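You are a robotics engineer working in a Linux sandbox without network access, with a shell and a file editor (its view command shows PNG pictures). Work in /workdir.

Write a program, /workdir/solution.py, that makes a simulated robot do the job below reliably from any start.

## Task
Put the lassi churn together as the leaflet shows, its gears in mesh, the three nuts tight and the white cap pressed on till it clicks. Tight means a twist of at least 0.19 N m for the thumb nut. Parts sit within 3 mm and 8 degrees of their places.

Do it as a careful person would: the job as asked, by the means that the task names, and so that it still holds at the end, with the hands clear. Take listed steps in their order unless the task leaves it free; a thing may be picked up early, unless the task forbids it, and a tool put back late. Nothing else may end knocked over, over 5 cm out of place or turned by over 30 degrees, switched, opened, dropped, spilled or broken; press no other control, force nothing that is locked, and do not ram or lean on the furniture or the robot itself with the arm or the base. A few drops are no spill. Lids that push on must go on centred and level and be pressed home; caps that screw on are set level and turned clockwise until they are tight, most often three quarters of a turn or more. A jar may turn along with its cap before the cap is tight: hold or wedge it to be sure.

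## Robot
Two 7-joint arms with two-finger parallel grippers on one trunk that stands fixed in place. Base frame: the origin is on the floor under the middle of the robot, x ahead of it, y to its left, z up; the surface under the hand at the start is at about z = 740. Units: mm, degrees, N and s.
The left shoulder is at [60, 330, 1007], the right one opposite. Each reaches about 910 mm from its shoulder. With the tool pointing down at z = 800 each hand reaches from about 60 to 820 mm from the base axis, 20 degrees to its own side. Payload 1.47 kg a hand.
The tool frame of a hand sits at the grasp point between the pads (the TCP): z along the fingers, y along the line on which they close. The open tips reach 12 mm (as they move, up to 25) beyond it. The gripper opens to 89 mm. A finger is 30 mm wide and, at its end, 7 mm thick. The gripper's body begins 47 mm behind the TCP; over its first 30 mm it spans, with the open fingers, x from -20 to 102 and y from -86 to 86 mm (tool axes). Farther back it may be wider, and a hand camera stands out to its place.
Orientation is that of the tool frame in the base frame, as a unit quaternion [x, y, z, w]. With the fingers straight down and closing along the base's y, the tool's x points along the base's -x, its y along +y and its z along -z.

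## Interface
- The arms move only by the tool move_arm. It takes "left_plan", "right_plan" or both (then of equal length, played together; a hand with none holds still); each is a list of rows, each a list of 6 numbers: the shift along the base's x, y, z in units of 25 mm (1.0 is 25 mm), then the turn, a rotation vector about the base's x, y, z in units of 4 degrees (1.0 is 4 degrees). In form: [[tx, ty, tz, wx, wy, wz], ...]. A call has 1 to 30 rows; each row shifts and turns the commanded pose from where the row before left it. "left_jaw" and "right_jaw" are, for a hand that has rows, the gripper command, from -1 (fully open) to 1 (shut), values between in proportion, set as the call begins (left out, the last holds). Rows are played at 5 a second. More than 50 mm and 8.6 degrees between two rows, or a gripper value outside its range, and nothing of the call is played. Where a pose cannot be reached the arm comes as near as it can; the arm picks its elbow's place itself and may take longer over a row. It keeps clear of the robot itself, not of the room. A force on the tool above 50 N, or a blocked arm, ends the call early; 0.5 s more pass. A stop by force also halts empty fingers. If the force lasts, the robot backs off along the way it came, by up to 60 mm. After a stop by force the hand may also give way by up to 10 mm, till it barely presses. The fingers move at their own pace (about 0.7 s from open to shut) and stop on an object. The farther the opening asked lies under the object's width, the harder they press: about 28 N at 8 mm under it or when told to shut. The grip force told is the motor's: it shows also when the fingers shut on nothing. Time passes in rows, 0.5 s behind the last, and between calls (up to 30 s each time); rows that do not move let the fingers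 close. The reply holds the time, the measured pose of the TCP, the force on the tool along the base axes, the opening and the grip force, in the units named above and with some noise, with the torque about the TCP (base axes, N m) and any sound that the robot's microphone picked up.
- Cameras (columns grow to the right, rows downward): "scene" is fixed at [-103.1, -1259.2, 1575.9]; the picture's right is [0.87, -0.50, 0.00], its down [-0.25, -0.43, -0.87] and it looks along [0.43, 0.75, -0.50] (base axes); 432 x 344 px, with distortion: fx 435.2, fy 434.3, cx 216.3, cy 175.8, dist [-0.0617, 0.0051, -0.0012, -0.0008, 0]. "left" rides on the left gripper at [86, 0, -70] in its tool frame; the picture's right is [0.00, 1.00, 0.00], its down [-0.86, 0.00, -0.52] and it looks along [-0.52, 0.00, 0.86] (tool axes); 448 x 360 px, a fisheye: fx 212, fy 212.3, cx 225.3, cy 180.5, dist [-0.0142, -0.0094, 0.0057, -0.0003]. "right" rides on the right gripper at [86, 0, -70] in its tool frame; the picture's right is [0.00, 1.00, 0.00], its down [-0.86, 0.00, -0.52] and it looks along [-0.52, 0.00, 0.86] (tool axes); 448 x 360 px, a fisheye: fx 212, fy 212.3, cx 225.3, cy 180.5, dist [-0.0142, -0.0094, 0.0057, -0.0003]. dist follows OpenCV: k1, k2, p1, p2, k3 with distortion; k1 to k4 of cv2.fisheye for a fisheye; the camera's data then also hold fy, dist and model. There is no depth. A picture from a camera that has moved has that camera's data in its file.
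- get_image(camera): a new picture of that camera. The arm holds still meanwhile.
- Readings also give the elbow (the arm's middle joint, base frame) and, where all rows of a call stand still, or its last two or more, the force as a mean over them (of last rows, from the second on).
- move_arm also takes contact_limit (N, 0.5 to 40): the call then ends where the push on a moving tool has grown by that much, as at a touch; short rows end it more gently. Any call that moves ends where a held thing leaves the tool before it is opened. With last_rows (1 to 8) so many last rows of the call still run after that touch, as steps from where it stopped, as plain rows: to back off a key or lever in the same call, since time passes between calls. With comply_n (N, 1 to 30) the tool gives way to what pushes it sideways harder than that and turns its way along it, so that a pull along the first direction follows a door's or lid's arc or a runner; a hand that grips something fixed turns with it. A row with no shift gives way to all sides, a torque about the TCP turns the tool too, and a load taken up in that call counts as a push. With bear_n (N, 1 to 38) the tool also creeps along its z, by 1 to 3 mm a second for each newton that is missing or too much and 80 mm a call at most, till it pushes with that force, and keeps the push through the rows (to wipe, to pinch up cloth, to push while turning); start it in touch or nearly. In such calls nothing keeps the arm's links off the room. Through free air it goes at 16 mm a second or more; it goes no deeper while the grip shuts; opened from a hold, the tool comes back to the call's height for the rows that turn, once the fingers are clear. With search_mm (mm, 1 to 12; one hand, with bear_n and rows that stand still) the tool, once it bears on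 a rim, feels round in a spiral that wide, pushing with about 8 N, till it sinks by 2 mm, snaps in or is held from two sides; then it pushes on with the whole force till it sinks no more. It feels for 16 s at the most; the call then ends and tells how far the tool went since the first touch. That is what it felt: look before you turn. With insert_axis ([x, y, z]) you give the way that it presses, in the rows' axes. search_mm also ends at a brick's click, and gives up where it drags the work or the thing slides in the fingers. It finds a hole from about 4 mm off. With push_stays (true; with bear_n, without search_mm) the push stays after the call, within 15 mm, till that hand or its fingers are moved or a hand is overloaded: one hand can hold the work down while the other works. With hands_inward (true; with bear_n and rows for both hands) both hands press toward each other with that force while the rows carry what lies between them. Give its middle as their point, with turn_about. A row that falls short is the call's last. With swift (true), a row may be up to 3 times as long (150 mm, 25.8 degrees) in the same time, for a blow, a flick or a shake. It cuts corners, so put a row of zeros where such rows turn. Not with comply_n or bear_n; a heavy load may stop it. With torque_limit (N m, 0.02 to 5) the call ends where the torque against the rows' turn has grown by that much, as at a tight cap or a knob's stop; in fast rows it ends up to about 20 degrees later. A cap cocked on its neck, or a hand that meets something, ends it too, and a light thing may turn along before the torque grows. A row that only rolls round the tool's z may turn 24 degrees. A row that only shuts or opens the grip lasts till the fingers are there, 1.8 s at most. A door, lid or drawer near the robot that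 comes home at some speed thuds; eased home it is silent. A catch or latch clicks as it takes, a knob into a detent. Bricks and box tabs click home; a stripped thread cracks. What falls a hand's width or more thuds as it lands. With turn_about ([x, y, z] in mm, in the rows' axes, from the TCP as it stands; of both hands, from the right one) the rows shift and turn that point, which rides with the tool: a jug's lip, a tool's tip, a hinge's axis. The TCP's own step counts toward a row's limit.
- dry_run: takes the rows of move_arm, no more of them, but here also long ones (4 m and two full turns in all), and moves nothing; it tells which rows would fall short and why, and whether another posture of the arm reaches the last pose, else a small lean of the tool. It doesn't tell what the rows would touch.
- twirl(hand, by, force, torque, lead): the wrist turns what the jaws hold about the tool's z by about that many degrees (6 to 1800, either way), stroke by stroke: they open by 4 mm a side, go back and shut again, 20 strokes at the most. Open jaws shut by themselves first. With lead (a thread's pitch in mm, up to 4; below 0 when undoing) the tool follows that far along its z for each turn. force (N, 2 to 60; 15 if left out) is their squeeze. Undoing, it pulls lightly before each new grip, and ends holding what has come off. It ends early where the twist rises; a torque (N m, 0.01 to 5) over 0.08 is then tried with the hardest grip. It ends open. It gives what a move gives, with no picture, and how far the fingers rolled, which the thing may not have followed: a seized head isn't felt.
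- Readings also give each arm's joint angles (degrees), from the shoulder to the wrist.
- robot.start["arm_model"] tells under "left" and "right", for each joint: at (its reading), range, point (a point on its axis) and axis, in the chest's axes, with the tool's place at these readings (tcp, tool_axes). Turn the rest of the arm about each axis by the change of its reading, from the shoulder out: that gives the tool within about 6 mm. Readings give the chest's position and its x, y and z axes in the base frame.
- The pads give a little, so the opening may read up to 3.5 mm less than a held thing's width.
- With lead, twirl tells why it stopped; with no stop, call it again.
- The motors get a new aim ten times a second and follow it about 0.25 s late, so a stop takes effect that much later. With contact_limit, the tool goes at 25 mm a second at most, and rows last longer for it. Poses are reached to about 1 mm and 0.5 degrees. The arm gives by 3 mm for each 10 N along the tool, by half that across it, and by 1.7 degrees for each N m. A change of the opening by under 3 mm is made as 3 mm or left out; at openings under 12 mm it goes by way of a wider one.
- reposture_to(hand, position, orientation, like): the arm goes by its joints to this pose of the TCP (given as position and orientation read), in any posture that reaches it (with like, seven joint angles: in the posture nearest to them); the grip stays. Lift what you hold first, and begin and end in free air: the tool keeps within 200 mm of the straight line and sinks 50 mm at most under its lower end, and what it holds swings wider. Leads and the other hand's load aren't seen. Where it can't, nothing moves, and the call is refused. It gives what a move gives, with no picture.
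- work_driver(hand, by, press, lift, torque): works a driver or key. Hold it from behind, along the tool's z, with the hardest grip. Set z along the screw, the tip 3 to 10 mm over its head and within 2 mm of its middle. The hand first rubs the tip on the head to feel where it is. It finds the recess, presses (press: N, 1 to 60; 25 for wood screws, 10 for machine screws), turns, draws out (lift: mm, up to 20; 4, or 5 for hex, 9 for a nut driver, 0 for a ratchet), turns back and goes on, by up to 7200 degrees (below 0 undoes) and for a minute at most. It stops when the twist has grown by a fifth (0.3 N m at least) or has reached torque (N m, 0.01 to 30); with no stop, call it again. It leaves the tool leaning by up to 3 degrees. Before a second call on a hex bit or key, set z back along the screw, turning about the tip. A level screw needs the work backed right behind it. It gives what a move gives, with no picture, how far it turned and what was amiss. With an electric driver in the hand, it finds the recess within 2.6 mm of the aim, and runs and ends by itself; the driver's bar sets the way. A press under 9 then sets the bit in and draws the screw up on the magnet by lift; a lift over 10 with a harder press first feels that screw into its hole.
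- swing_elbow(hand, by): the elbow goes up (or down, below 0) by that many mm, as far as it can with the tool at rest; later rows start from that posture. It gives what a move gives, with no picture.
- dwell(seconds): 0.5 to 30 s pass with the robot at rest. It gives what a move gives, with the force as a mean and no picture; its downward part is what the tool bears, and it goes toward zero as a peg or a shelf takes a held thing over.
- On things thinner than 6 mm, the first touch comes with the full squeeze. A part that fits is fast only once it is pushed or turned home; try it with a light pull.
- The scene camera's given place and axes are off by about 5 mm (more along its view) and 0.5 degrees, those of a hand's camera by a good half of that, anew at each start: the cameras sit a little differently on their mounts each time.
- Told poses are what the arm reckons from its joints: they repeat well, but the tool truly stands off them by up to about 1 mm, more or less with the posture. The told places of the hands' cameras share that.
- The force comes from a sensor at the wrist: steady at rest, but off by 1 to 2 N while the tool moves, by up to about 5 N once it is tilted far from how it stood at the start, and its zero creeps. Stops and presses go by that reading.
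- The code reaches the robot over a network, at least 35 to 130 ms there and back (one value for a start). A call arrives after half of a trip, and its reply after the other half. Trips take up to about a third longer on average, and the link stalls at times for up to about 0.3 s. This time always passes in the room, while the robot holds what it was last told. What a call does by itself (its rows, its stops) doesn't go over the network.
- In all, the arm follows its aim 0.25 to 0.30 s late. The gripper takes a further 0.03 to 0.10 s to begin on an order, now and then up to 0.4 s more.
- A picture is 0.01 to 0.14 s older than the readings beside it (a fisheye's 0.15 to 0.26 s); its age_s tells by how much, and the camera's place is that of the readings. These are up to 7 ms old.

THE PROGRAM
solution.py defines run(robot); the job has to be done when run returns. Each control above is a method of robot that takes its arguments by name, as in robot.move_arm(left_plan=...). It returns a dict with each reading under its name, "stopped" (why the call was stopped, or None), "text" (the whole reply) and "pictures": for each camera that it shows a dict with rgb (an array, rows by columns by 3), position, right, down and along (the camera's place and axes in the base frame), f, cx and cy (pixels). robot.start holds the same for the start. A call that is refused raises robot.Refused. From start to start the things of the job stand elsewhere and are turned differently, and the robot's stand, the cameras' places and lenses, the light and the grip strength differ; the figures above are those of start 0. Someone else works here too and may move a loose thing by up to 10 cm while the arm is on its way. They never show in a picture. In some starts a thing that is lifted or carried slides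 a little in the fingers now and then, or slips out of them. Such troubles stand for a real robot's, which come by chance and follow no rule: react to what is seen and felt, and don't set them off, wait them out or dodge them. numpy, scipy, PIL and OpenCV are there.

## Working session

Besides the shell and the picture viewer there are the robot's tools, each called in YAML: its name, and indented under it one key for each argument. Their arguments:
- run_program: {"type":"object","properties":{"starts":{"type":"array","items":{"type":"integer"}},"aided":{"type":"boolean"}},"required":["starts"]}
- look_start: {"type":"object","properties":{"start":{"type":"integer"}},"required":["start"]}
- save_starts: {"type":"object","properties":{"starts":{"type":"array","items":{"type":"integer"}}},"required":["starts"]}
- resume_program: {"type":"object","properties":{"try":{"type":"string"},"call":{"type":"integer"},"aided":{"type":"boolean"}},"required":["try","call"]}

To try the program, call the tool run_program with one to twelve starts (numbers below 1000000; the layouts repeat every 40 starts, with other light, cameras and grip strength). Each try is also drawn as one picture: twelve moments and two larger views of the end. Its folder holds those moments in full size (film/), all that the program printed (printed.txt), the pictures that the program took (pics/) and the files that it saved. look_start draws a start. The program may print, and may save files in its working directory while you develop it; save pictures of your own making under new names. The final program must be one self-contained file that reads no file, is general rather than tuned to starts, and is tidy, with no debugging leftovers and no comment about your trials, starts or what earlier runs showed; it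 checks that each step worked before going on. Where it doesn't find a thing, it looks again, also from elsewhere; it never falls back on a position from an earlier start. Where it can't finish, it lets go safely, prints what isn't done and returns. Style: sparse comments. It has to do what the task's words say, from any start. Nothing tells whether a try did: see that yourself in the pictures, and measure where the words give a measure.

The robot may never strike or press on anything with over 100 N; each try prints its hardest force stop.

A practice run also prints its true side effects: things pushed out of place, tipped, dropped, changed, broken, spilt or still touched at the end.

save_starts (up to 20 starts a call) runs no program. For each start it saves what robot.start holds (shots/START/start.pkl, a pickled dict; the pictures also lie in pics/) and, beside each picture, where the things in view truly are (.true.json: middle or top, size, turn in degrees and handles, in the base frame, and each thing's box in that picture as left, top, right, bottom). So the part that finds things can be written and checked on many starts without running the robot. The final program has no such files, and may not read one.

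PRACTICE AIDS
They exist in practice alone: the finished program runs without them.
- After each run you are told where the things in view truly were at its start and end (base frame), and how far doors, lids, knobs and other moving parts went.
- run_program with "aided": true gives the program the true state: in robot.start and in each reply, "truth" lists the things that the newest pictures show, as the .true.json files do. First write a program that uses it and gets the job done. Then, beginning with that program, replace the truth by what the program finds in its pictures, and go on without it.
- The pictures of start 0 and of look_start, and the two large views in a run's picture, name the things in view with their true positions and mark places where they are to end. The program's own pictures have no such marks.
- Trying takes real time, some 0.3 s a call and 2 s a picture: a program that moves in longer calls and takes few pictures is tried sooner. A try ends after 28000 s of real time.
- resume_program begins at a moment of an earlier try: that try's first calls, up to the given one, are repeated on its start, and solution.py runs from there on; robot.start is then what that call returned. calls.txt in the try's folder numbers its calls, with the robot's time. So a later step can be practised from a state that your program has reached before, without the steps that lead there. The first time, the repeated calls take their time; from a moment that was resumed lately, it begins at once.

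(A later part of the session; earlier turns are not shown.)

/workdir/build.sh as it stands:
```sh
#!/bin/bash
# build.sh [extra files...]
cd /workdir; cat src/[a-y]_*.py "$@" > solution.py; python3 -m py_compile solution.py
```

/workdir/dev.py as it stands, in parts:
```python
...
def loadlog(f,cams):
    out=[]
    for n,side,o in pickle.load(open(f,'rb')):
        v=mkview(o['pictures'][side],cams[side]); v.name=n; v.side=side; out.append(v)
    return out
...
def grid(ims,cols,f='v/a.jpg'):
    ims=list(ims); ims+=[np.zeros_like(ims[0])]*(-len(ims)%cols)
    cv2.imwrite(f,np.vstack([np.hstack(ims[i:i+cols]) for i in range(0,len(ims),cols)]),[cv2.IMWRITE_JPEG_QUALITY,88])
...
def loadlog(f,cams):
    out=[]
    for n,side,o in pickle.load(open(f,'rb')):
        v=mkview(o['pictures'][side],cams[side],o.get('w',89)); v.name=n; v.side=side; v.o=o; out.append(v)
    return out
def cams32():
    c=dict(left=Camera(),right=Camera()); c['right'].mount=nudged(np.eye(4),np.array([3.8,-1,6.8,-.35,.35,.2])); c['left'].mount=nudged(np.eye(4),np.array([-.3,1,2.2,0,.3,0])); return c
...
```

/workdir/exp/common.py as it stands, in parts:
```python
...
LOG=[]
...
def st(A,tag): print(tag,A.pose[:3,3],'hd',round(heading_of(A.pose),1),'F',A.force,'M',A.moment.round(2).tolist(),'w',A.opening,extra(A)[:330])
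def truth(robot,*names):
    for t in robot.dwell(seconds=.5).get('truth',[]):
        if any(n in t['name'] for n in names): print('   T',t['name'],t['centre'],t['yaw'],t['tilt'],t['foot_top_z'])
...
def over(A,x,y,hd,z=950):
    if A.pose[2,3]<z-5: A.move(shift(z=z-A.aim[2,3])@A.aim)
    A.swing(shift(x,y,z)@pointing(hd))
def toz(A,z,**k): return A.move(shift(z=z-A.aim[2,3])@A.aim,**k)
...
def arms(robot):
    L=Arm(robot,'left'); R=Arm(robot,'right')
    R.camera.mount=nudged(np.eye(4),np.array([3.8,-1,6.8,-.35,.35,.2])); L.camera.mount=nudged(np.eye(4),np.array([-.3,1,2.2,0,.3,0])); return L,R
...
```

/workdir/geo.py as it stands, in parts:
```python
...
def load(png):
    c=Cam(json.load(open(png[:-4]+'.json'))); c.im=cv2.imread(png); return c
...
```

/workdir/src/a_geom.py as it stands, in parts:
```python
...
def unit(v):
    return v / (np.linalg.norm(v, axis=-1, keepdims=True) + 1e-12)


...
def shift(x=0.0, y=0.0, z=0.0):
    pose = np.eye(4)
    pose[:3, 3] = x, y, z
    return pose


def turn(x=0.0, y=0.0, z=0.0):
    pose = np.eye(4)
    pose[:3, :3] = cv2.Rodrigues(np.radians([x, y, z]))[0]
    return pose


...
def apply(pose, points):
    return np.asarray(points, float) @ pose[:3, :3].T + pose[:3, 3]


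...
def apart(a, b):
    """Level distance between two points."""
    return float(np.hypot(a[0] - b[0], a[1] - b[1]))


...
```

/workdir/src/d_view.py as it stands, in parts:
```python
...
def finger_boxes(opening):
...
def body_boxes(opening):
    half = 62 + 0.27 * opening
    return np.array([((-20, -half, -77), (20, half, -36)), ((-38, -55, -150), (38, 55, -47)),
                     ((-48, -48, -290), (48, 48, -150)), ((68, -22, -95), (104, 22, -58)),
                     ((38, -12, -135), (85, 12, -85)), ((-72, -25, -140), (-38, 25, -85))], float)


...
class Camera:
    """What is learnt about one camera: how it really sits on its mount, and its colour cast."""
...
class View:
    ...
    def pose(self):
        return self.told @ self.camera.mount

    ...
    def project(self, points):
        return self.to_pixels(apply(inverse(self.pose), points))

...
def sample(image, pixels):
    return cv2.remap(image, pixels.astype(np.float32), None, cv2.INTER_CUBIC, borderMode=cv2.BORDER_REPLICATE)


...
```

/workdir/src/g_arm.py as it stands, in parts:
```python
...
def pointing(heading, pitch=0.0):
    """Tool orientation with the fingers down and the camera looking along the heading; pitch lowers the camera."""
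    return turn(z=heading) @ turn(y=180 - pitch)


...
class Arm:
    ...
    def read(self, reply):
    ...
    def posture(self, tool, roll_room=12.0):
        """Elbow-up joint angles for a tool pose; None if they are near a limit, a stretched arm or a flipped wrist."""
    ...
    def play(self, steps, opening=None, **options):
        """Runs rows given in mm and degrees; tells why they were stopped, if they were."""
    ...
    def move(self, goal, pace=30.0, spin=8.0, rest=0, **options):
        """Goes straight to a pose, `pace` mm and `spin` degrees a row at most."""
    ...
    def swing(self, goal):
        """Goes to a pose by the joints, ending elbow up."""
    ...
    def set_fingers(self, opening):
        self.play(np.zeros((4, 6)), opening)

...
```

```bash
cd /workdir
python3 - <<'E'
import json,glob,numpy as np
print(open(glob.glob('shots/0/pics/*right.true.json')[0]).read()[:700].replace('\n','').replace('  ',''))
for s in range(40):
    T={}
    for f in glob.glob(f'shots/{s}/pics/*.true.json'):
        d=json.load(open(f)); d=d if isinstance(d,list) else d.get('things',d)
        for t in d: T[(t['name'],tuple(t['centre']))]=t
    g=lambda n:[t for t in T.values() if n in t['name']]
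    sh=g('shaft')[0]['centre'] if g('shaft') else [0,0]; p=g('pot')[0]; c=p['centre']
    aw=' '.join(f"{t['name'].replace(' gear','').split()[-1]}{t['tilt']}" for t in T.values() if t['tilt']>12)
    cr=g('churn crank'); cr=(np.array(cr[0]['centre'][:2])-c[:2]).astype(int).tolist() if cr else ''
    print(s,f"sh{sh[0]:.0f},{sh[1]:.0f} pot{c[0]-sh[0]:.0f},{c[1]-sh[1]:.0f},{p['yaw']:.0f} R{np.hypot(c[0]-60,c[1]+330):.0f} L{np.hypot(c[0]-60,c[1]-330):.0f}",cr,aw)
E
```

```text
{"time_s": 0.0, "things": [{"name": "churn pot", "centre": [531.0, -44.0, 788.0], "size": [210.0, 164.0, 97.0], "yaw": -93.0, "tilt": 0, "foot_top_z": [740.0, 837.0], "box": [359, 126, 423, 202]}, {"name": "whisk shaft", "centre": [610.0, -220.0, 801.0], "size": [18.0, 18.0, 98.0], "yaw": -90.0, "tilt": 0, "foot_top_z": [751.0, 850.0], "box": [327, 186, 347, 212]}, {"name": "whisk star", "centre": [691.0, -302.0, 747.0], "size": [58.0, 58.0, 14.0], "yaw": 156.0, "tilt": 0, "foot_top_z": [740.0, 754.0], "box": [283, 201, 302, 220]}, {"name": "whisk star", "centre": [680.0, -392.0, 752.0], "size": [58.0, 58.0, 14.0], "yaw": -10.0, "tilt": 11, "foot_top_z": [739.0, 766.0], "box": [249, 200, 272
0 sh610,-220 pot-79,176,-93 R551 L601 [-166, 66] spacer90
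1 sh710,-220 pot-97,187,17 R628 L661 [-130, 172] star14 star20
2 sh610,-120 pot-53,175,-95 R629 L568 [-185, 105] spacer90 nut52
3 sh660,-70 pot-47,186,-92 R710 L593 [-240, 99] star22 spacer90
4 sh760,-120 pot-76,192,-89 R742 L675 [-151, -49] nut24
5 sh710,-170 pot-77,188,-86 R670 L652 [-153, 176] middle20 crank20 nut180
6 sh610,-20 pot-43,186,-88 R709 L533 [-193, 103] crank15
7 sh660,-120 pot-49,183,-94 R677 L612 [-157, -15] sleeve90 spacer90
8 sh610,-220 pot-60,178,-92 R568 L615 [-169, -14] small32
9 sh760,-220 pot-142,190,-9 R634 L664 [-71, 170] 
10 sh660,-70 pot-65,180,-90 R693 L578 [-125, 78] sleeve90 spacer90
11 sh660,-70 pot-72,185,-85 R691 L570 [-138, 210] small31
12 sh610,-170 pot-114,169,176 R546 L547 [-133, 179] cover13 nut51
13 sh610,-120 pot-67,180,-89 R621 L553 [-174, 82] small22 crank86 nut56
14 sh610,-170 pot-70,184,-85 R591 L575 [-201, 131] star13 star13 middle26 crank15
15 sh710,-170 pot-77,190,-92 R671 L651 [-194, 67] nut55
16 sh660,-170 pot-84,185,169 R621 L605 [-153, 175] cover13 nut23
17 sh710,-120 pot-93,187,12 R684 L616 [-181, 80] 
18 sh760,-20 pot-91,182,-90 R783 L632 [-94, 177] star13 star15 crank13 nut56
19 sh660,-70 pot-152,179,-19 R627 L500 [-16, 185] large15
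20 sh754,-107 pot-79,174,-89 R732 L669 [-152, 204] 
21 sh810,-70 pot-80,184,-96 R804 L704 [-170, 92] small24
22 sh710,-70 pot-74,175,-89 R722 L618 [-181, 214] 
23 sh660,-120 pot-96,167,-91 R629 L578 [-154, 148] small20 cover17 crank15
24 sh660,-220 pot-43,166,-91 R622 L677 [-246, 135] crank86
25 sh760,-170 pot-51,189,-93 R737 L720 [-217, -7] nut53
26 sh760,-120 pot-67,186,-88 R747 L686 [-151, 85] middle21
27 sh660,-20 pot-72,178,-88 R719 L555 [-202, 136] small32
28 sh660,-220 pot-45,181,-90 R627 L666 [-224, -32] middle22
29 sh753,-26 pot-43,188,-95 R815 L671 [-156, 194] 
30 sh610,-170 pot-56,181,-91 R600 L588 [-170, 68] small24 middle23
31 sh610,-120 pot-51,176,-85 R631 L569 [-147, 16] small20
32 sh660,-170 pot-63,168,-90 R629 L631 [-184, 58] nut24
33 sh654,-133 pot-151,197,24 R593 L517 [-96, 208] star13 sleeve90 middle23
34 sh710,-170 pot-78,178,-12 R664 L656 [-157, 177] star15 middle16
35 sh710,-170 pot-65,180,-90 R677 L667 [-184, 68] star17 spacer90 nut53 nut38
36 sh710,-120 pot-48,185,-90 R720 L658 [-166, 166] star19 cover13
37 sh660,-120 pot-161,190,-166 R594 L510 [-76, 152] small35 crank113
38 sh760,-170 pot-167,152,1 R618 L637 [-23, 156] crank95
39 sh710,-120 pot-152,175,22 R629 L569 [-134, 207] nut22
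```

```bash
cd /workdir && cat > exp/e9.py <<'E'
def run(robot):
    L,R=arms(robot); T={}
    def note(o):
        for t in o.get('truth',[]):
            if not any(k[0]==t['name'] and apart(k[1],t['centre'])<6 for k in T): T[t['name'],tuple(t['centre'])]=t
    def shot(A,name):
        A.play(np.zeros((1,6))); o=robot.get_image(camera=A.side); o['hand']=A.pose; o['w']=A.opening; LOG.append((name,A.side,o)); note(o)
    def near(A,x,y,z,hd):
        p=np.array([x,y,z],float)
        while A.posture(shift(*p)@pointing(hd)) is None: p[:2]+=10*unit(A.shoulder[:2]-p[:2])
        return shift(*p)@pointing(hd)
    note(robot.start)
    parks={L:shift(330,520,1020)@pointing(270),R:shift(330,-520,1020)@pointing(90)}
    for A in sorted((L,R),key=lambda A:abs(A.pose[1,3])): A.swing(parks[A])
    done=set()
    for A,hd,route in (R,90,((400,-420),(640,-420),(640,-200),(400,-200),(400,20),(620,20))),(L,270,((400,520),(640,520),(640,300),(400,300),(400,80),(620,80))):
        for x,y in route: A.move(near(A,x,y,960,hd),pace=45); shot(A,'survey')
        tall=[(t['centre'],r) for t in T.values() for n,r in (('pot',215),('shaft',130)) if n in t['name']]
        while True:
            todo=[k for k,t in T.items() if k not in done and k[0].split()[-1] in 'pot shaft star sleeve deck gear spacer cover crank nut cap'.split() and (k[0].split()[-1] in ('pot','deck','cover','crank'))==(A is L)]
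            if not todo: break
            k=min(todo,key=lambda k:apart(k[1],A.pose[:3,3])); done.add(k)
            for dx in -50,50:
                G=near(A,k[1][0]+dx*(k[0][-5:]!='shaft' or dx<0)*(.5 if dx>0 and 'pot' in k[0] else 1),k[1][1]+(15 if A is R else -15),880,hd)
                z=940 if k[0][-3:] in('pot','aft') else 885 if 'deck' in k[0] or any(apart(c,G[:3,3])<r for c,r in tall) else 835
                if A.aim[2,3]<880 and (dx<0 or z>880): toz(A,885,pace=45)
                A.move(shift(z=max(z,A.aim[2,3])-880)@G,pace=45)
                if abs(A.aim[2,3]-z)>1: toz(A,z,pace=45)
                shot(A,k)
            if z>900: A.move(shift(-60)@A.aim)
        toz(A,1020,pace=45); A.move(parks[A],pace=45)
    pickle.dump(LOG,open('log.pkl','wb')); pickle.dump(T,open('truth.pkl','wb'))
    print(len(done),[(t['name'][-3:],t['tilt']) for t in T.values() if t['name'][-3:] in('nut','cap')])
E
./build.sh exp/common.py exp/e9.py
```

```text
(no output)
```

run_program:
  starts: [42,45,47,53,58,69,75,77]
  aided: true

```text
start 42: the simulator could not run this start; take another

start 45: the program ran to its end; ended at 154 s after 161 calls; force stops 0; side effects: none; picture: runs/017_start45/film.png
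truly, at the start (base frame, mm): churn pot middle [633.0, 18.0, 788.0], turned -86.0 degrees; whisk shaft middle [710.0, -170.0, 801.0], turned -90.0 degrees; whisk star middle [779.0, -259.0, 752.0], turned 78.0 degrees; whisk star middle [786.0, -363.0, 747.0], turned 116.0 degrees; whisk sleeve middle [642.0, -170.0, 758.0], turned -62.0 degrees; gear deck middle [672.0, 290.0, 772.0], turned -90.0 degrees; small gear middle [510.0, -260.0, 757.0], turned -112.0 degrees; middle gear middle [424.0, -224.0, 754.0], turned 146.0 degrees; large gear middle [701.0, -408.0, 776.0], turned -6.0 degrees; cover spacer middle [506.0, -371.0, 758.0], turned 118.0 degrees; cover spacer middle [557.0, -407.0, 758.0], turned 14.0 degrees; cover spacer middle [645.0, -115.0, 748.0], turned -137.0 degrees; gear cover middle [462.0, 433.0, 760.0], turned -78.0 degrees; churn crank middle [480.0, 194.0, 768.0], turned 24.0 degrees; thumb nut middle [583.0, -214.0, 757.0], turned -1.0 degrees; thumb nut middle [408.0, -324.0, 747.0], turned 168.0 degrees
truly, at the end (base frame, mm): churn pot middle [633.0, 18.0, 788.0], turned -86.0 degrees; whisk shaft middle [710.0, -170.0, 801.0], turned -90.0 degrees; whisk star middle [779.0, -259.0, 752.0], turned 78.0 degrees; whisk star middle [786.0, -363.0, 747.0], turned 116.0 degrees; whisk sleeve middle [642.0, -170.0, 758.0], turned -62.0 degrees; gear deck middle [672.0, 290.0, 772.0], turned -90.0 degrees; small gear middle [510.0, -260.0, 757.0], turned -112.0 degrees; middle gear middle [424.0, -224.0, 754.0], turned 146.0 degrees; large gear middle [701.0, -408.0, 776.0], turned -6.0 degrees; cover spacer middle [506.0, -371.0, 758.0], turned 118.0 degrees; cover spacer middle [557.0, -407.0, 758.0], turned 14.0 degrees;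 gear cover middle [462.0, 433.0, 760.0], turned -78.0 degrees; churn crank middle [480.0, 194.0, 768.0], turned 24.0 degrees; thumb nut middle [583.0, -214.0, 757.0], turned -1.0 degrees; thumb nut middle [408.0, -324.0, 747.0], turned 168.0 degrees; thumb nut middle [538.0, -186.0, 757.0], turned 1.0 degrees
16 [('nut', 0), ('nut', 180), ('nut', 0)]

start 47: the program ran to its end; ended at 158 s after 160 calls; force stops 0; side effects: none; picture: runs/017_start47/film.png
truly, at the start (base frame, mm): churn pot middle [611.0, 63.0, 788.0], turned -94.0 degrees; whisk shaft middle [660.0, -120.0, 801.0], turned -90.0 degrees; whisk star middle [690.0, -228.0, 757.0], turned -31.0 degrees; whisk star middle [741.0, -341.0, 747.0], turned 48.0 degrees; whisk sleeve middle [452.0, -52.0, 750.0], turned -9.0 degrees; gear deck middle [676.0, 423.0, 772.0], turned -51.0 degrees; small gear middle [386.0, -245.0, 757.0], turned 140.0 degrees; middle gear middle [410.0, -328.0, 757.0], turned -103.0 degrees; large gear middle [584.0, -250.0, 776.0], turned 92.0 degrees; cover spacer middle [455.0, -108.0, 758.0], turned 169.0 degrees; cover spacer middle [370.0, -152.0, 747.0], turned -111.0 degrees; cover spacer middle [563.0, -113.0, 758.0], turned -10.0 degrees; gear cover middle [423.0, 291.0, 761.0], turned 17.0 degrees; churn crank middle [454.0, 48.0, 756.0], turned 51.0 degrees; thumb nut middle [519.0, -81.0, 757.0], turned 52.0 degrees; thumb nut middle [482.0, -332.0, 757.0], turned 103.0 degrees
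truly, at the end (base frame, mm): churn pot middle [611.0, 63.0, 788.0], turned -94.0 degrees; whisk star middle [690.0, -228.0, 757.0], turned -31.0 degrees; whisk star middle [741.0, -341.0, 747.0], turned 48.0 degrees; whisk sleeve middle [452.0, -52.0, 750.0], turned -9.0 degrees; gear deck middle [676.0, 423.0, 772.0], turned -51.0 degrees; small gear middle [386.0, -245.0, 757.0], turned 140.0 degrees; middle gear middle [410.0, -328.0, 757.0], turned -103.0 degrees; large gear middle [584.0, -250.0, 776.0], turned 92.0 degrees; cover spacer middle [455.0, -108.0, 758.0], turned 169.0 degrees; cover spacer middle [370.0, -152.0, 747.0], turned -111.0 degrees; cover spacer middle [563.0, -113.0, 758.0], turned -10.0 degrees; gear cover middle [423.0, 291.0, 761.0], turned 17.0 degrees; churn crank middle [454.0, 48.0, 756.0], turned 51.0 degrees; thumb nut middle [519.0, -81.0, 757.0], turned 52.0 degrees; thumb nut middle [388.0, -188.0, 757.0], turned -124.0 degrees; deck board middle [550.0, 340.0, 749.0], turned -90.0 degrees
16 [('nut', 0), ('nut', 0)]

start 53: the simulator could not run this start; take another

start 58: the program ran to its end; ended at 152 s after 161 calls; force stops 0; side effects: none; picture: runs/017_start58/film.png
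truly, at the start (base frame, mm): churn pot middle [669.0, 162.0, 788.0], turned -90.0 degrees; whisk shaft middle [760.0, -20.0, 801.0], turned -90.0 degrees; whisk star middle [821.0, -118.0, 753.0], turned -78.0 degrees; whisk star middle [823.0, -211.0, 753.0], turned 47.0 degrees; whisk sleeve middle [533.0, 8.0, 758.0], turned -82.0 degrees; gear deck middle [732.0, 500.0, 772.0], turned 92.0 degrees; small gear middle [645.0, -3.0, 757.0], turned -141.0 degrees; middle gear middle [687.0, -73.0, 757.0], turned 119.0 degrees; large gear middle [676.0, -166.0, 776.0], turned -92.0 degrees; cover spacer middle [503.0, -167.0, 758.0], turned 170.0 degrees; cover spacer middle [551.0, -131.0, 758.0], turned 85.0 degrees; cover spacer middle [496.0, -68.0, 758.0], turned -89.0 degrees; gear cover middle [537.0, 495.0, 766.0], turned 179.0 degrees; churn crank middle [575.0, 339.0, 767.0], turned -66.0 degrees; thumb nut middle [477.0, -5.0, 751.0], turned -30.0 degrees; thumb nut middle [557.0, -31.0, 757.0], turned -4.0 degrees
truly, at the end (base frame, mm): churn pot middle [669.0, 162.0, 788.0], turned -90.0 degrees; whisk shaft middle [760.0, -20.0, 801.0], turned -90.0 degrees; whisk star middle [821.0, -118.0, 753.0], turned -78.0 degrees; whisk star middle [823.0, -211.0, 753.0], turned 47.0 degrees; whisk sleeve middle [533.0, 8.0, 758.0], turned -82.0 degrees; gear deck middle [732.0, 500.0, 772.0], turned 92.0 degrees; small gear middle [645.0, -3.0, 757.0], turned -141.0 degrees; middle gear middle [687.0, -73.0, 757.0], turned 119.0 degrees; large gear middle [676.0, -166.0, 776.0], turned -92.0 degrees; cover spacer middle [503.0, -167.0, 758.0], turned 170.0 degrees; cover spacer middle [551.0, -131.0, 758.0], turned 85.0 degrees; cover spacer middle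 [496.0, -68.0, 758.0], turned -89.0 degrees; gear cover middle [537.0, 495.0, 766.0], turned 179.0 degrees; churn crank middle [575.0, 339.0, 767.0], turned -66.0 degrees; thumb nut middle [477.0, -5.0, 751.0], turned -30.0 degrees; thumb nut middle [557.0, -31.0, 757.0], turned -4.0 degrees
16 [('nut', 56), ('nut', 0)]

start 69: the program ran to its end; ended at 167 s after 162 calls; force stops 0; side effects: none; picture: runs/017_start69/film.png
truly, at the start (base frame, mm): churn pot middle [710.0, 162.0, 788.0], turned -95.0 degrees; whisk shaft middle [753.0, -26.0, 801.0], turned -91.0 degrees; whisk star middle [829.0, -124.0, 747.0], turned -59.0 degrees; whisk star middle [832.0, -216.0, 747.0], turned -63.0 degrees; whisk sleeve middle [542.0, -116.0, 758.0], turned -115.0 degrees; gear deck middle [720.0, 438.0, 772.0], turned -90.0 degrees; small gear middle [531.0, 10.0, 757.0], turned 42.0 degrees; middle gear middle [619.0, -98.0, 757.0], turned 109.0 degrees; large gear middle [501.0, -214.0, 776.0], turned -51.0 degrees; cover spacer middle [594.0, 16.0, 758.0], turned 100.0 degrees; cover spacer middle [680.0, -228.0, 758.0], turned -120.0 degrees; cover spacer middle [635.0, -249.0, 758.0], turned 103.0 degrees; gear cover middle [550.0, 525.0, 766.0], turned -1.0 degrees; churn crank middle [554.0, 356.0, 766.0], turned 153.0 degrees; thumb nut middle [483.0, -53.0, 757.0], turned -178.0 degrees; thumb nut middle [639.0, -173.0, 757.0], turned 85.0 degrees
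truly, at the end (base frame, mm): churn pot middle [710.0, 162.0, 788.0], turned -95.0 degrees; whisk shaft middle [753.0, -26.0, 801.0], turned -91.0 degrees; whisk star middle [829.0, -124.0, 747.0], turned -59.0 degrees; whisk star middle [832.0, -216.0, 747.0], turned -63.0 degrees; whisk sleeve middle [542.0, -116.0, 758.0], turned -115.0 degrees; gear deck middle [720.0, 438.0, 772.0], turned -90.0 degrees; small gear middle [531.0, 10.0, 757.0], turned 42.0 degrees; middle gear middle [619.0, -98.0, 757.0], turned 109.0 degrees; large gear middle [501.0, -214.0, 776.0], turned -51.0 degrees; cover spacer middle [680.0, -228.0, 758.0], turned -120.0 degrees; cover spacer middle [635.0, -249.0, 758.0], turned 103.0 degrees; gear cover middle [550.0, 525.0, 766.0], turned -1.0 degrees; churn crank middle [554.0, 356.0, 766.0], turned 153.0 degrees; thumb nut middle [483.0, -53.0, 757.0], turned -178.0 degrees; thumb nut middle [639.0, -173.0, 757.0], turned 85.0 degrees; thumb nut middle [585.0, -240.0, 757.0], turned 148.0 degrees
16 [('nut', 0), ('nut', 0)]

start 75: the program ran to its end; ended at 157 s after 163 calls; force stops 0; side effects: none; picture: runs/017_start75/film.png
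truly, at the start (base frame, mm): churn pot middle [645.0, 10.0, 788.0], turned -90.0 degrees; whisk shaft middle [710.0, -170.0, 801.0], turned -90.0 degrees; whisk star middle [763.0, -272.0, 755.0], turned 24.0 degrees; whisk star middle [796.0, -367.0, 747.0], turned -2.0 degrees; whisk sleeve middle [512.0, -165.0, 758.0], turned -96.0 degrees; gear deck middle [656.0, 316.0, 772.0], turned -87.0 degrees; small gear middle [495.0, -232.0, 757.0], turned 92.0 degrees; middle gear middle [620.0, -139.0, 757.0], turned -30.0 degrees; large gear middle [625.0, -350.0, 776.0], turned -90.0 degrees; cover spacer middle [417.0, -326.0, 747.0], turned -85.0 degrees; cover spacer middle [562.0, -359.0, 758.0], turned -107.0 degrees; cover spacer middle [558.0, -235.0, 758.0], turned 15.0 degrees; gear cover middle [452.0, 472.0, 756.0], turned -102.0 degrees; churn crank middle [461.0, 78.0, 756.0], turned 33.0 degrees; thumb nut middle [432.0, -127.0, 751.0], turned -156.0 degrees; thumb nut middle [425.0, -288.0, 750.0], turned -98.0 degrees
truly, at the end (base frame, mm): churn pot middle [645.0, 10.0, 788.0], turned -90.0 degrees; whisk shaft middle [710.0, -170.0, 801.0], turned -90.0 degrees; whisk star middle [763.0, -272.0, 755.0], turned 24.0 degrees; whisk star middle [796.0, -367.0, 747.0], turned -2.0 degrees; whisk sleeve middle [512.0, -165.0, 758.0], turned -96.0 degrees; gear deck middle [656.0, 316.0, 772.0], turned -87.0 degrees; small gear middle [495.0, -232.0, 757.0], turned 92.0 degrees; middle gear middle [620.0, -139.0, 757.0], turned -30.0 degrees; large gear middle [625.0, -350.0, 776.0], turned -90.0 degrees; cover spacer middle [417.0, -326.0, 747.0], turned -85.0 degrees; cover spacer middle [562.0, -359.0, 758.0], turned -107.0 degrees;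 cover spacer middle [558.0, -235.0, 758.0], turned 15.0 degrees; gear cover middle [452.0, 472.0, 756.0], turned -102.0 degrees; churn crank middle [461.0, 78.0, 756.0], turned 33.0 degrees; thumb nut middle [432.0, -127.0, 751.0], turned -156.0 degrees; thumb nut middle [425.0, -288.0, 750.0], turned -98.0 degrees
16 [('nut', 53), ('nut', 38)]

start 77: the program ran to its end; ended at 169 s after 162 calls; force stops 0; side effects: none; picture: runs/017_start77/film.png
truly, at the start (base frame, mm): churn pot middle [499.0, 70.0, 788.0], turned -166.0 degrees; whisk shaft middle [660.0, -120.0, 801.0], turned -90.0 degrees; whisk star middle [753.0, -256.0, 747.0], turned 47.0 degrees; whisk star middle [660.0, -305.0, 757.0], turned -90.0 degrees; whisk sleeve middle [461.0, -77.0, 758.0], turned 125.0 degrees; gear deck middle [606.0, 377.0, 772.0], turned -92.0 degrees; small gear middle [520.0, -71.0, 756.0], turned 93.0 degrees; middle gear middle [580.0, -200.0, 757.0], turned -90.0 degrees; large gear middle [575.0, -300.0, 776.0], turned -90.0 degrees; cover spacer middle [390.0, -219.0, 758.0], turned 103.0 degrees; cover spacer middle [388.0, -259.0, 758.0], turned -50.0 degrees; cover spacer middle [690.0, -372.0, 748.0], turned -25.0 degrees; gear cover middle [447.0, 456.0, 766.0], turned -92.0 degrees; churn crank middle [423.0, 222.0, 751.0], turned 12.0 degrees; thumb nut middle [389.0, -107.0, 757.0], turned 68.0 degrees; thumb nut middle [390.0, -158.0, 757.0], turned -136.0 degrees
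truly, at the end (base frame, mm): churn pot middle [499.0, 70.0, 788.0], turned -166.0 degrees; whisk shaft middle [660.0, -120.0, 801.0], turned -90.0 degrees; whisk star middle [753.0, -256.0, 747.0], turned 47.0 degrees; whisk star middle [660.0, -305.0, 757.0], turned -90.0 degrees; whisk sleeve middle [461.0, -77.0, 758.0], turned 125.0 degrees; gear deck middle [606.0, 377.0, 772.0], turned -92.0 degrees; small gear middle [520.0, -71.0, 756.0], turned 93.0 degrees; middle gear middle [580.0, -200.0, 757.0], turned -90.0 degrees; large gear middle [575.0, -300.0, 776.0], turned -90.0 degrees; cover spacer middle [390.0, -219.0, 758.0], turned 103.0 degrees; cover spacer middle [388.0, -259.0, 758.0], turned -50.0 degrees; cover spacer middle [690.0, -372.0, 748.0], turned -25.0 degrees; gear cover middle [447.0, 456.0, 766.0], turned -92.0 degrees; churn crank middle [423.0, 222.0, 751.0], turned 12.0 degrees; thumb nut middle [389.0, -107.0, 757.0], turned 68.0 degrees; thumb nut middle [390.0, -158.0, 757.0], turned -136.0 degrees
16 [('nut', 0), ('nut', 0)]
```

```bash
cd /workdir; cat > /tmp/a.py <<'E'
exec(open('dev.py').read())
ims=[]
for s in 45,58,77:
    V=loadlog(f'runs/017_start{s}/log.pkl',dict(left=Camera(),right=Camera())); S=[v for v in V if v.name=='survey']
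    ims+=[S[k].raw[::-1,::-1,::-1] for k in ((1,3,8) if s!=58 else (2,5,7))]
grid(ims,3)
E
python3 /tmp/a.py
```

```text
(no output)
```

View /workdir/v/a.jpg

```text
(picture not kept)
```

```bash
cd /workdir; ls -la runs/ | grep 017; ls runs/017_start42 runs/017_start53 2>&1 | head; cat > /tmp/a.py <<'E'
exec(open('dev.py').read())
class Rb: pass
for s in 2,13,5:
    r=Rb(); r.start=pickle.load(open(f'shots/{s}/start.pkl','rb')); A={k:Arm(r,k) for k in('left','right')}
    T={}
    for f in glob.glob(f'shots/{s}/pics/*.true.json'):
        for t in json.load(open(f))['things']: T[t['name'],tuple(t['centre'])]=t
    for n,c in T:
        a=A['left' if n.split()[-1] in('pot','deck','cover','crank') else 'right']; hd=90 if a.side=='right' else 270
        for dx in -50,50:
            p=np.array([c[0]+dx,c[1]+(15 if hd==90 else -15),880.])
            for k in range(120):
                if a.posture(shift(*p)@pointing(hd)) is not None: break
                p[:2]+=10*unit(a.shoulder[:2]-p[:2])
            else: print(s,n,c,dx,'never ends')
    print(s,'checked')
E
timeout 300 python3 /tmp/a.py
```

```text
drwxr-xr-x  4 agent agent 4096 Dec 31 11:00 017_start42
drwxr-xr-x  4 agent agent 4096 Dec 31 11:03 017_start45
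drwxr-xr-x  4 agent agent 4096 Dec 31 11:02 017_start47
drwxr-xr-x  4 agent agent 4096 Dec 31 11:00 017_start53
drwxr-xr-x  4 agent agent 4096 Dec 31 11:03 017_start58
drwxr-xr-x  4 agent agent 4096 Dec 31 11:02 017_start69
drwxr-xr-x  4 agent agent 4096 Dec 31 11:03 017_start75
drwxr-xr-x  4 agent agent 4096 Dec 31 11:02 017_start77
runs/017_start42:
pics
printed.txt
solution.py

runs/017_start53:
pics
printed.txt
solution.py
2 thumb nut (328.0, -332.0, 751.0) -50 never ends
2 checked
13 thumb nut (329.0, -354.0, 751.0) -50 never ends
13 checked
5 checked
```

```bash
cd /workdir
cat > exp/watch.py <<'E'


_plain_run=run
class _TooLong(BaseException): pass
def run(robot):
    import threading,ctypes
    me=threading.get_ident()
    dog=threading.Timer(globals().get('LIMIT',2700),lambda:ctypes.pythonapi.PyThreadState_SetAsyncExc(ctypes.c_ulong(me),ctypes.py_object(_TooLong))); dog.daemon=True; dog.start()
    try: _plain_run(robot)
    except _TooLong: print('WATCHDOG')
    finally: dog.cancel()
E
cat > exp/e10.py <<'E'
LIMIT=100
def run(robot):
    import time
    L,R=arms(robot)
    R.swing(shift(330,-520,1020)@pointing(90))
    over(L,710-81,162,270); toz(L,870,opening=30); toz(L,832,pace=5,contact_limit=3); L.set_fingers(0); st(L,'rim')
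    for k in range(3): L.move(shift(-40,-5)@L.aim,pace=8); st(L,'drag'); truth(robot,'pot')
    toz(L,840,pace=2,rest=3); st(L,'lift'); truth(robot,'pot'); toz(L,832,pace=2)
    L.set_fingers(30); toz(L,950); truth(robot,'pot')
    for k in range(130): time.sleep(1)
E
./build.sh exp/common.py exp/e10.py exp/watch.py; cat > /tmp/a.py <<'E'
exec(open('dev.py').read())
class Rb: pass
r=Rb(); r.start=pickle.load(open('shots/2/start.pkl','rb')); a=Arm(r,'right'); print(a.pivots, a.model_joints)
for z in 780,850,900,950,1000:
    ok=[d for d in range(150,800,5) if a.posture(shift(60+d,-330,z)@pointing(90)) is not None]
    print(z,ok[0],ok[-1],a.posture(shift(60+ok[0],-330,z)@pointing(90)),a.posture(shift(60+ok[-1],-330,z)@pointing(90)))
for d in 260,350,450,550,650,750,850:
    ok=[p for p in range(-70,75,5) if a.posture(shift(60+d,-330,775)@pointing(180,-p)) is not None]; print(d,'outward pitch',ok[:1],ok[-1:])
E
timeout 200 python3 /tmp/a.py
```

```text
[[  60.23 -330.08 1007.2 ]
 [  60.23 -330.08 1007.2 ]
 [  40.49 -463.68 1267.2 ]
 [  84.38 -439.57 1283.  ]
 [ 367.89 -232.55 1273.7 ]
 [ 367.89 -232.55 1273.7 ]
 [ 425.47 -183.03 1176.7 ]] [  81.57  -27.45  -49.42  123.03  -21.12   76.55 -139.3 ]
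780 280 725 [ -0.01 -12.25   0.   167.3   -0.    24.95  90.  ] [-0.01 76.7   0.   25.5  -0.   77.78 90.  ]
850 260 715 [ -0.01 -32.78   0.   167.35  -0.    45.43  90.01] [-0.01 64.85  0.   35.84 -0.   79.3  90.  ]
900 225 710 [ -0.   -50.03   0.   167.44  -0.    62.59  90.01] [-0.01 65.79  0.   25.92 -0.   88.28 90.  ]
950 150 695 [  0.   -75.67   0.   167.56  -0.    88.11  90.01] [-0.01 58.3   0.   31.23 -0.   90.47 90.  ]
1000 150 675 [  0.   -72.14   0.   158.38  -0.    93.76  90.01] [-0.01 50.95  0.   35.98 -0.   93.06 90.  ]
260 outward pitch [-70] [-5]
350 outward pitch [-70] [5]
450 outward pitch [-65] [10]
550 outward pitch [-35] [15]
650 outward pitch [-15] [20]
750 outward pitch [10] [30]
850 outward pitch [40] [40]
```

run_program:
  starts: [69]
  aided: true

```text
start 69: the program ran to its end; ended at 35 s after 17 calls; force stops 0; side effects: none; picture: runs/018_start69/film.png
truly, at the start (base frame, mm): churn pot middle [710.0, 162.0, 788.0], turned -95.0 degrees; whisk shaft middle [753.0, -26.0, 801.0], turned -91.0 degrees; whisk star middle [829.0, -124.0, 747.0], turned -59.0 degrees; whisk star middle [832.0, -216.0, 747.0], turned -63.0 degrees; whisk sleeve middle [542.0, -116.0, 758.0], turned -115.0 degrees; gear deck middle [720.0, 438.0, 772.0], turned -90.0 degrees; small gear middle [531.0, 10.0, 757.0], turned 42.0 degrees; middle gear middle [619.0, -98.0, 757.0], turned 109.0 degrees; large gear middle [501.0, -214.0, 776.0], turned -51.0 degrees; cover spacer middle [594.0, 16.0, 758.0], turned 100.0 degrees; cover spacer middle [680.0, -228.0, 758.0], turned -120.0 degrees; cover spacer middle [635.0, -249.0, 758.0], turned 103.0 degrees; gear cover middle [550.0, 525.0, 766.0], turned -1.0 degrees; churn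 crank middle [554.0, 356.0, 766.0], turned 153.0 degrees; thumb nut middle [483.0, -53.0, 757.0], turned -178.0 degrees; thumb nut middle [639.0, -173.0, 757.0], turned 85.0 degrees
truly, at the end (base frame, mm): churn pot middle [587.0, 151.0, 789.0], turned -93.0 degrees; whisk shaft middle [753.0, -26.0, 801.0], turned -91.0 degrees; whisk star middle [829.0, -124.0, 747.0], turned -59.0 degrees; whisk star middle [832.0, -216.0, 747.0], turned -63.0 degrees; whisk sleeve middle [542.0, -116.0, 758.0], turned -115.0 degrees; gear deck middle [720.0, 438.0, 772.0], turned -90.0 degrees; small gear middle [531.0, 10.0, 757.0], turned 42.0 degrees; middle gear middle [619.0, -98.0, 757.0], turned 109.0 degrees; large gear middle [501.0, -214.0, 776.0], turned -51.0 degrees; cover spacer middle [594.0, 16.0, 758.0], turned 100.0 degrees; cover spacer middle [680.0, -228.0, 758.0], turned -120.0 degrees; cover spacer middle [635.0, -249.0, 758.0], turned 103.0 degrees; gear cover middle [550.0, 525.0, 766.0], turned -1.0 degrees; churn crank middle [554.0, 356.0, 766.0], turned 153.0 degrees; thumb nut middle [483.0, -53.0, 757.0], turned -178.0 degrees; thumb nut middle [639.0, -173.0, 757.0], turned 85.0 degrees
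rim [629.4 161.7 831.7] hd -90.3 F [ 1.  -0.5  0.4] M [-0.01, -0.06, -0.24] w 4.1 
drag [592.3 159.8 832.3] hd -89.4 F [6.9 1.3 0.5] M [-0.02, -0.07, 0.12] w 4.1 
   T churn pot [672.0, 163.0, 789.0] -93.0 0 [740.0, 837.0]
drag [552.  154.9 832.8] hd -89.4 F [6.5 2.  0.4] M [-0.03, -0.1, 0.16] w 4.1 
   T churn pot [632.0, 158.0, 789.0] -93.0 0 [740.0, 837.0]
drag [512.1 149.3 833.2] hd -89.4 F [7.1 2.  1.4] M [-0.02, -0.03, 0.15] w 4.1 
   T churn pot [592.0, 153.0, 789.0] -93.0 0 [740.0, 837.0]
lift [507.9 148.  837. ] hd -89.5 F [-1.8  1.3 -5.7] M [0.16, 0.23, 0.23] w 4.1 
   T churn pot [587.0, 151.0, 790.0] -93.0 1 [740.0, 841.0]
   T churn pot [587.0, 151.0, 789.0] -93.0 0 [740.0, 837.0]
WATCHDOG
```

```bash
cd /workdir; cat > /tmp/a.py <<'E'
exec(open('dev.py').read())
c=cams32(); V=loadlog('runs/005_start32/log.pkl',c); W=loadlog('runs/012_start32/log.pkl',c)+loadlog('runs/015_start32/log.pkl',c)
def draw(v,im):
    s=4; im=np.clip((im/255.)**.55*290,0,255).astype(np.uint8); im=cv2.resize(im[...,::-1],None,fx=s,fy=s,interpolation=cv2.INTER_CUBIC)
    for k,(lo,hi) in enumerate(np.r_[finger_boxes(v.opening)[::2],body_boxes(v.opening)[:2]]):
        C=np.array(list(itertools.product(*zip(lo,hi))))
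        for i,j in itertools.combinations(range(8),2):
            if bin(i^j).count('1')==1:
                q=(v.project(apply(v.hand,np.linspace(C[i],C[j],12)))+.5)*s-.5
                cv2.polylines(im,[q.round().astype(np.int32)],False,(0,255,255) if k<4 else (255,0,255),1)
    return im[190*s:,50*s:400*s][::-1,::-1]
R=[v for v in V if v.side=='right']; R[0].opening=88.7
w=[v for v in W if v.name=='pre crank'][0]; print(w.opening)
cv2.imwrite('v/a.jpg',np.vstack([draw(R[0],np.median([v.raw for v in R],axis=0)),draw(w,w.raw)]))
E
python3 /tmp/a.py
```

```text
38.7
```

View /workdir/v/a.jpg

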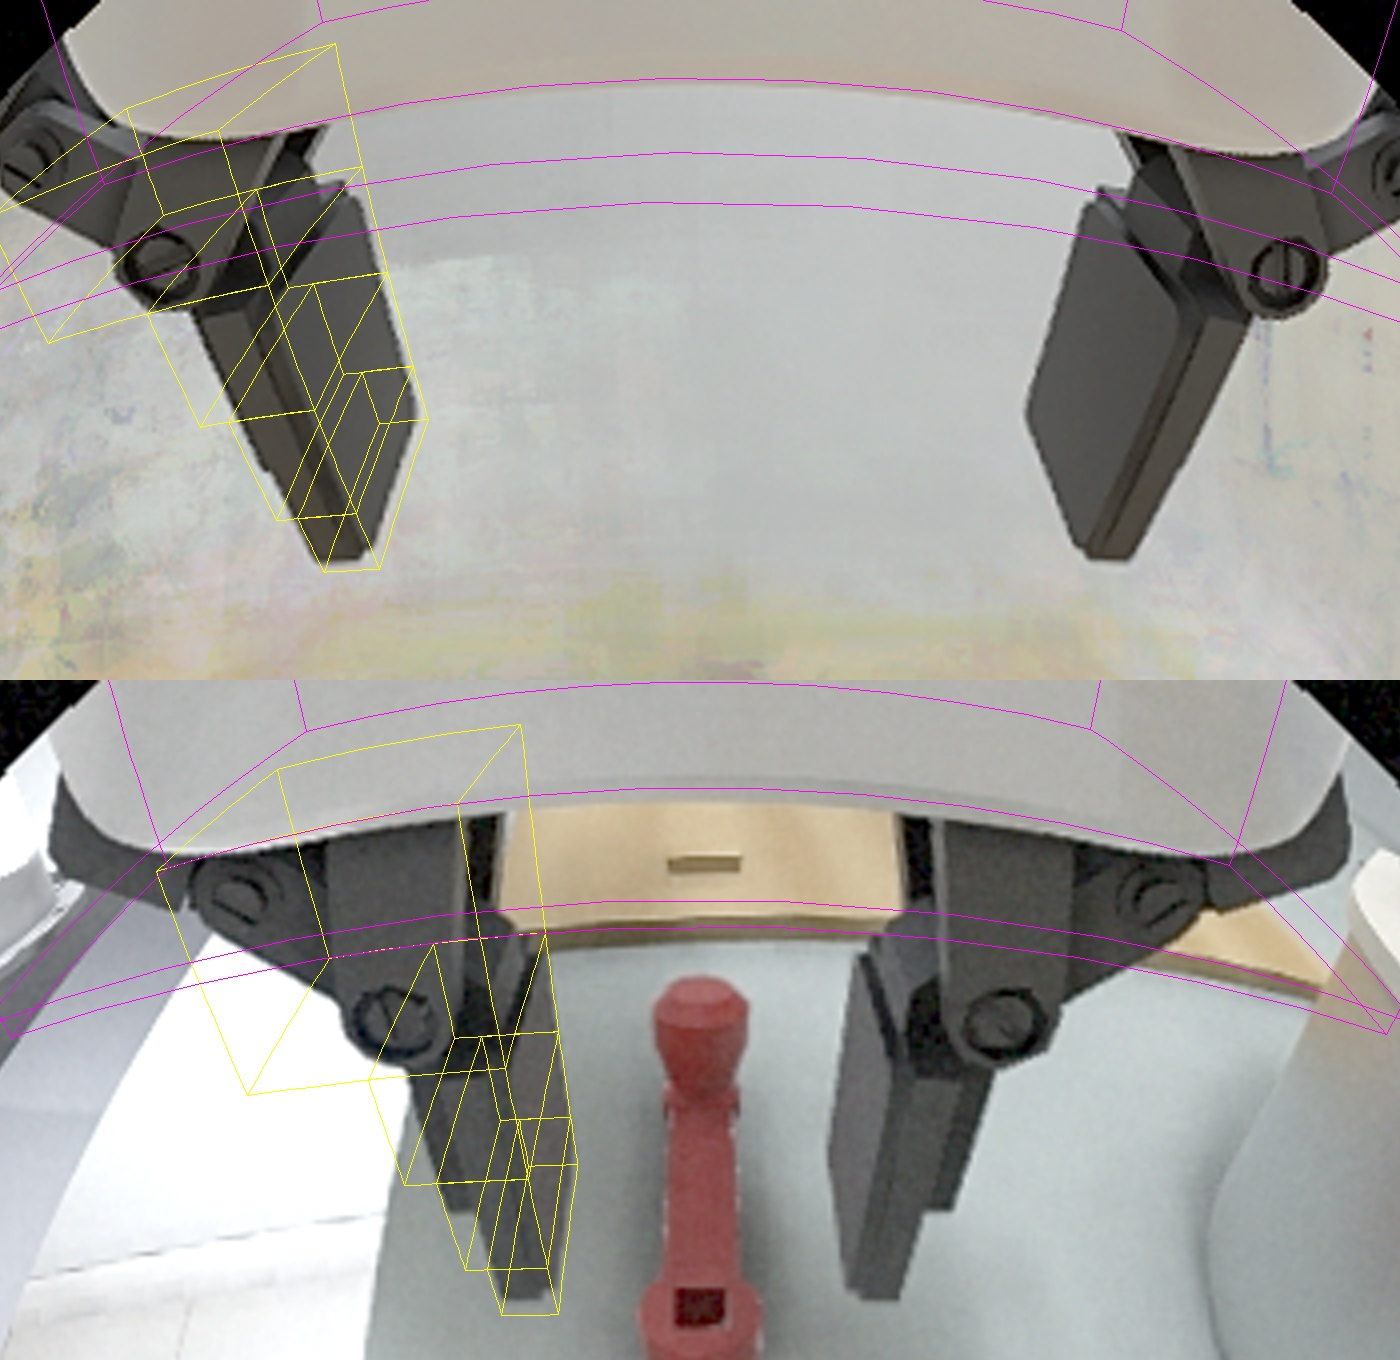

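```bash
cd /workdir && cat > /tmp/a.py <<'E'
exec(open('dev.py').read())
c=cams32(); V=loadlog('runs/005_start32/log.pkl',c)
for side in 'left','right':
    R=[v for v in V if v.side==side]; v=R[0]; im=np.median([x.rgb.mean(2) for x in R],axis=0).astype('f')
    def edge(p,d):
        t=np.arange(-3,3,.05); out=[]
        for s in 1,-1:
            P_=(np.array(p)+t[:,None]*np.array(d))*[1,s,1]; g=sample(im,v.project(apply(v.hand,P_))[None])[0]; g=np.gradient(ndimage.gaussian_filter1d(g,6)); out.append(t[np.argmax(g)])
        return np.round(out,2)
    print(side,'far',[edge((-14,44.5,z),(0,-1,0)) for z in(-25,-10,5)])
    print('  tip',[edge((x,44.5,11),(0,0,1)) for x in(-9,0,9)],'end',edge((15,49,11),(0,0,1)))
    print('  outer',[edge((15,y,z),(0,1,0)) for y,z in((52,8),(53,3),(55,-8),(57,-15),(58,-22))])
E
python3 /tmp/a.py
```

```text
left far [array([0.45, 0.05]), array([ 0.4 , -0.05]), array([ 0.35, -0.  ])]
  tip [array([-2.1, -2.3]), array([-1.8, -2.3]), array([-2.05, -2.25])] end [-2.15 -1.85]
  outer [array([0.05, 0.3 ]), array([-0.9 , -0.65]), array([-2.4 , -1.85]), array([-0.25,  1.9 ]), array([-1.9, -0.5])]
right far [array([-0.7 ,  0.65]), array([-0.55,  0.75]), array([-0.45,  0.8 ])]
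  tip [array([-2.  , -0.45]), array([-2.05, -0.1 ]), array([-1.75,  0.3 ])] end [-0.5  -0.65]
  outer [array([ 1.1 , -0.05]), array([-0.05, -1.  ]), array([-0.95, -2.5 ]), array([-2.6,  0.2]), array([ 0.3, -0. ])]
```

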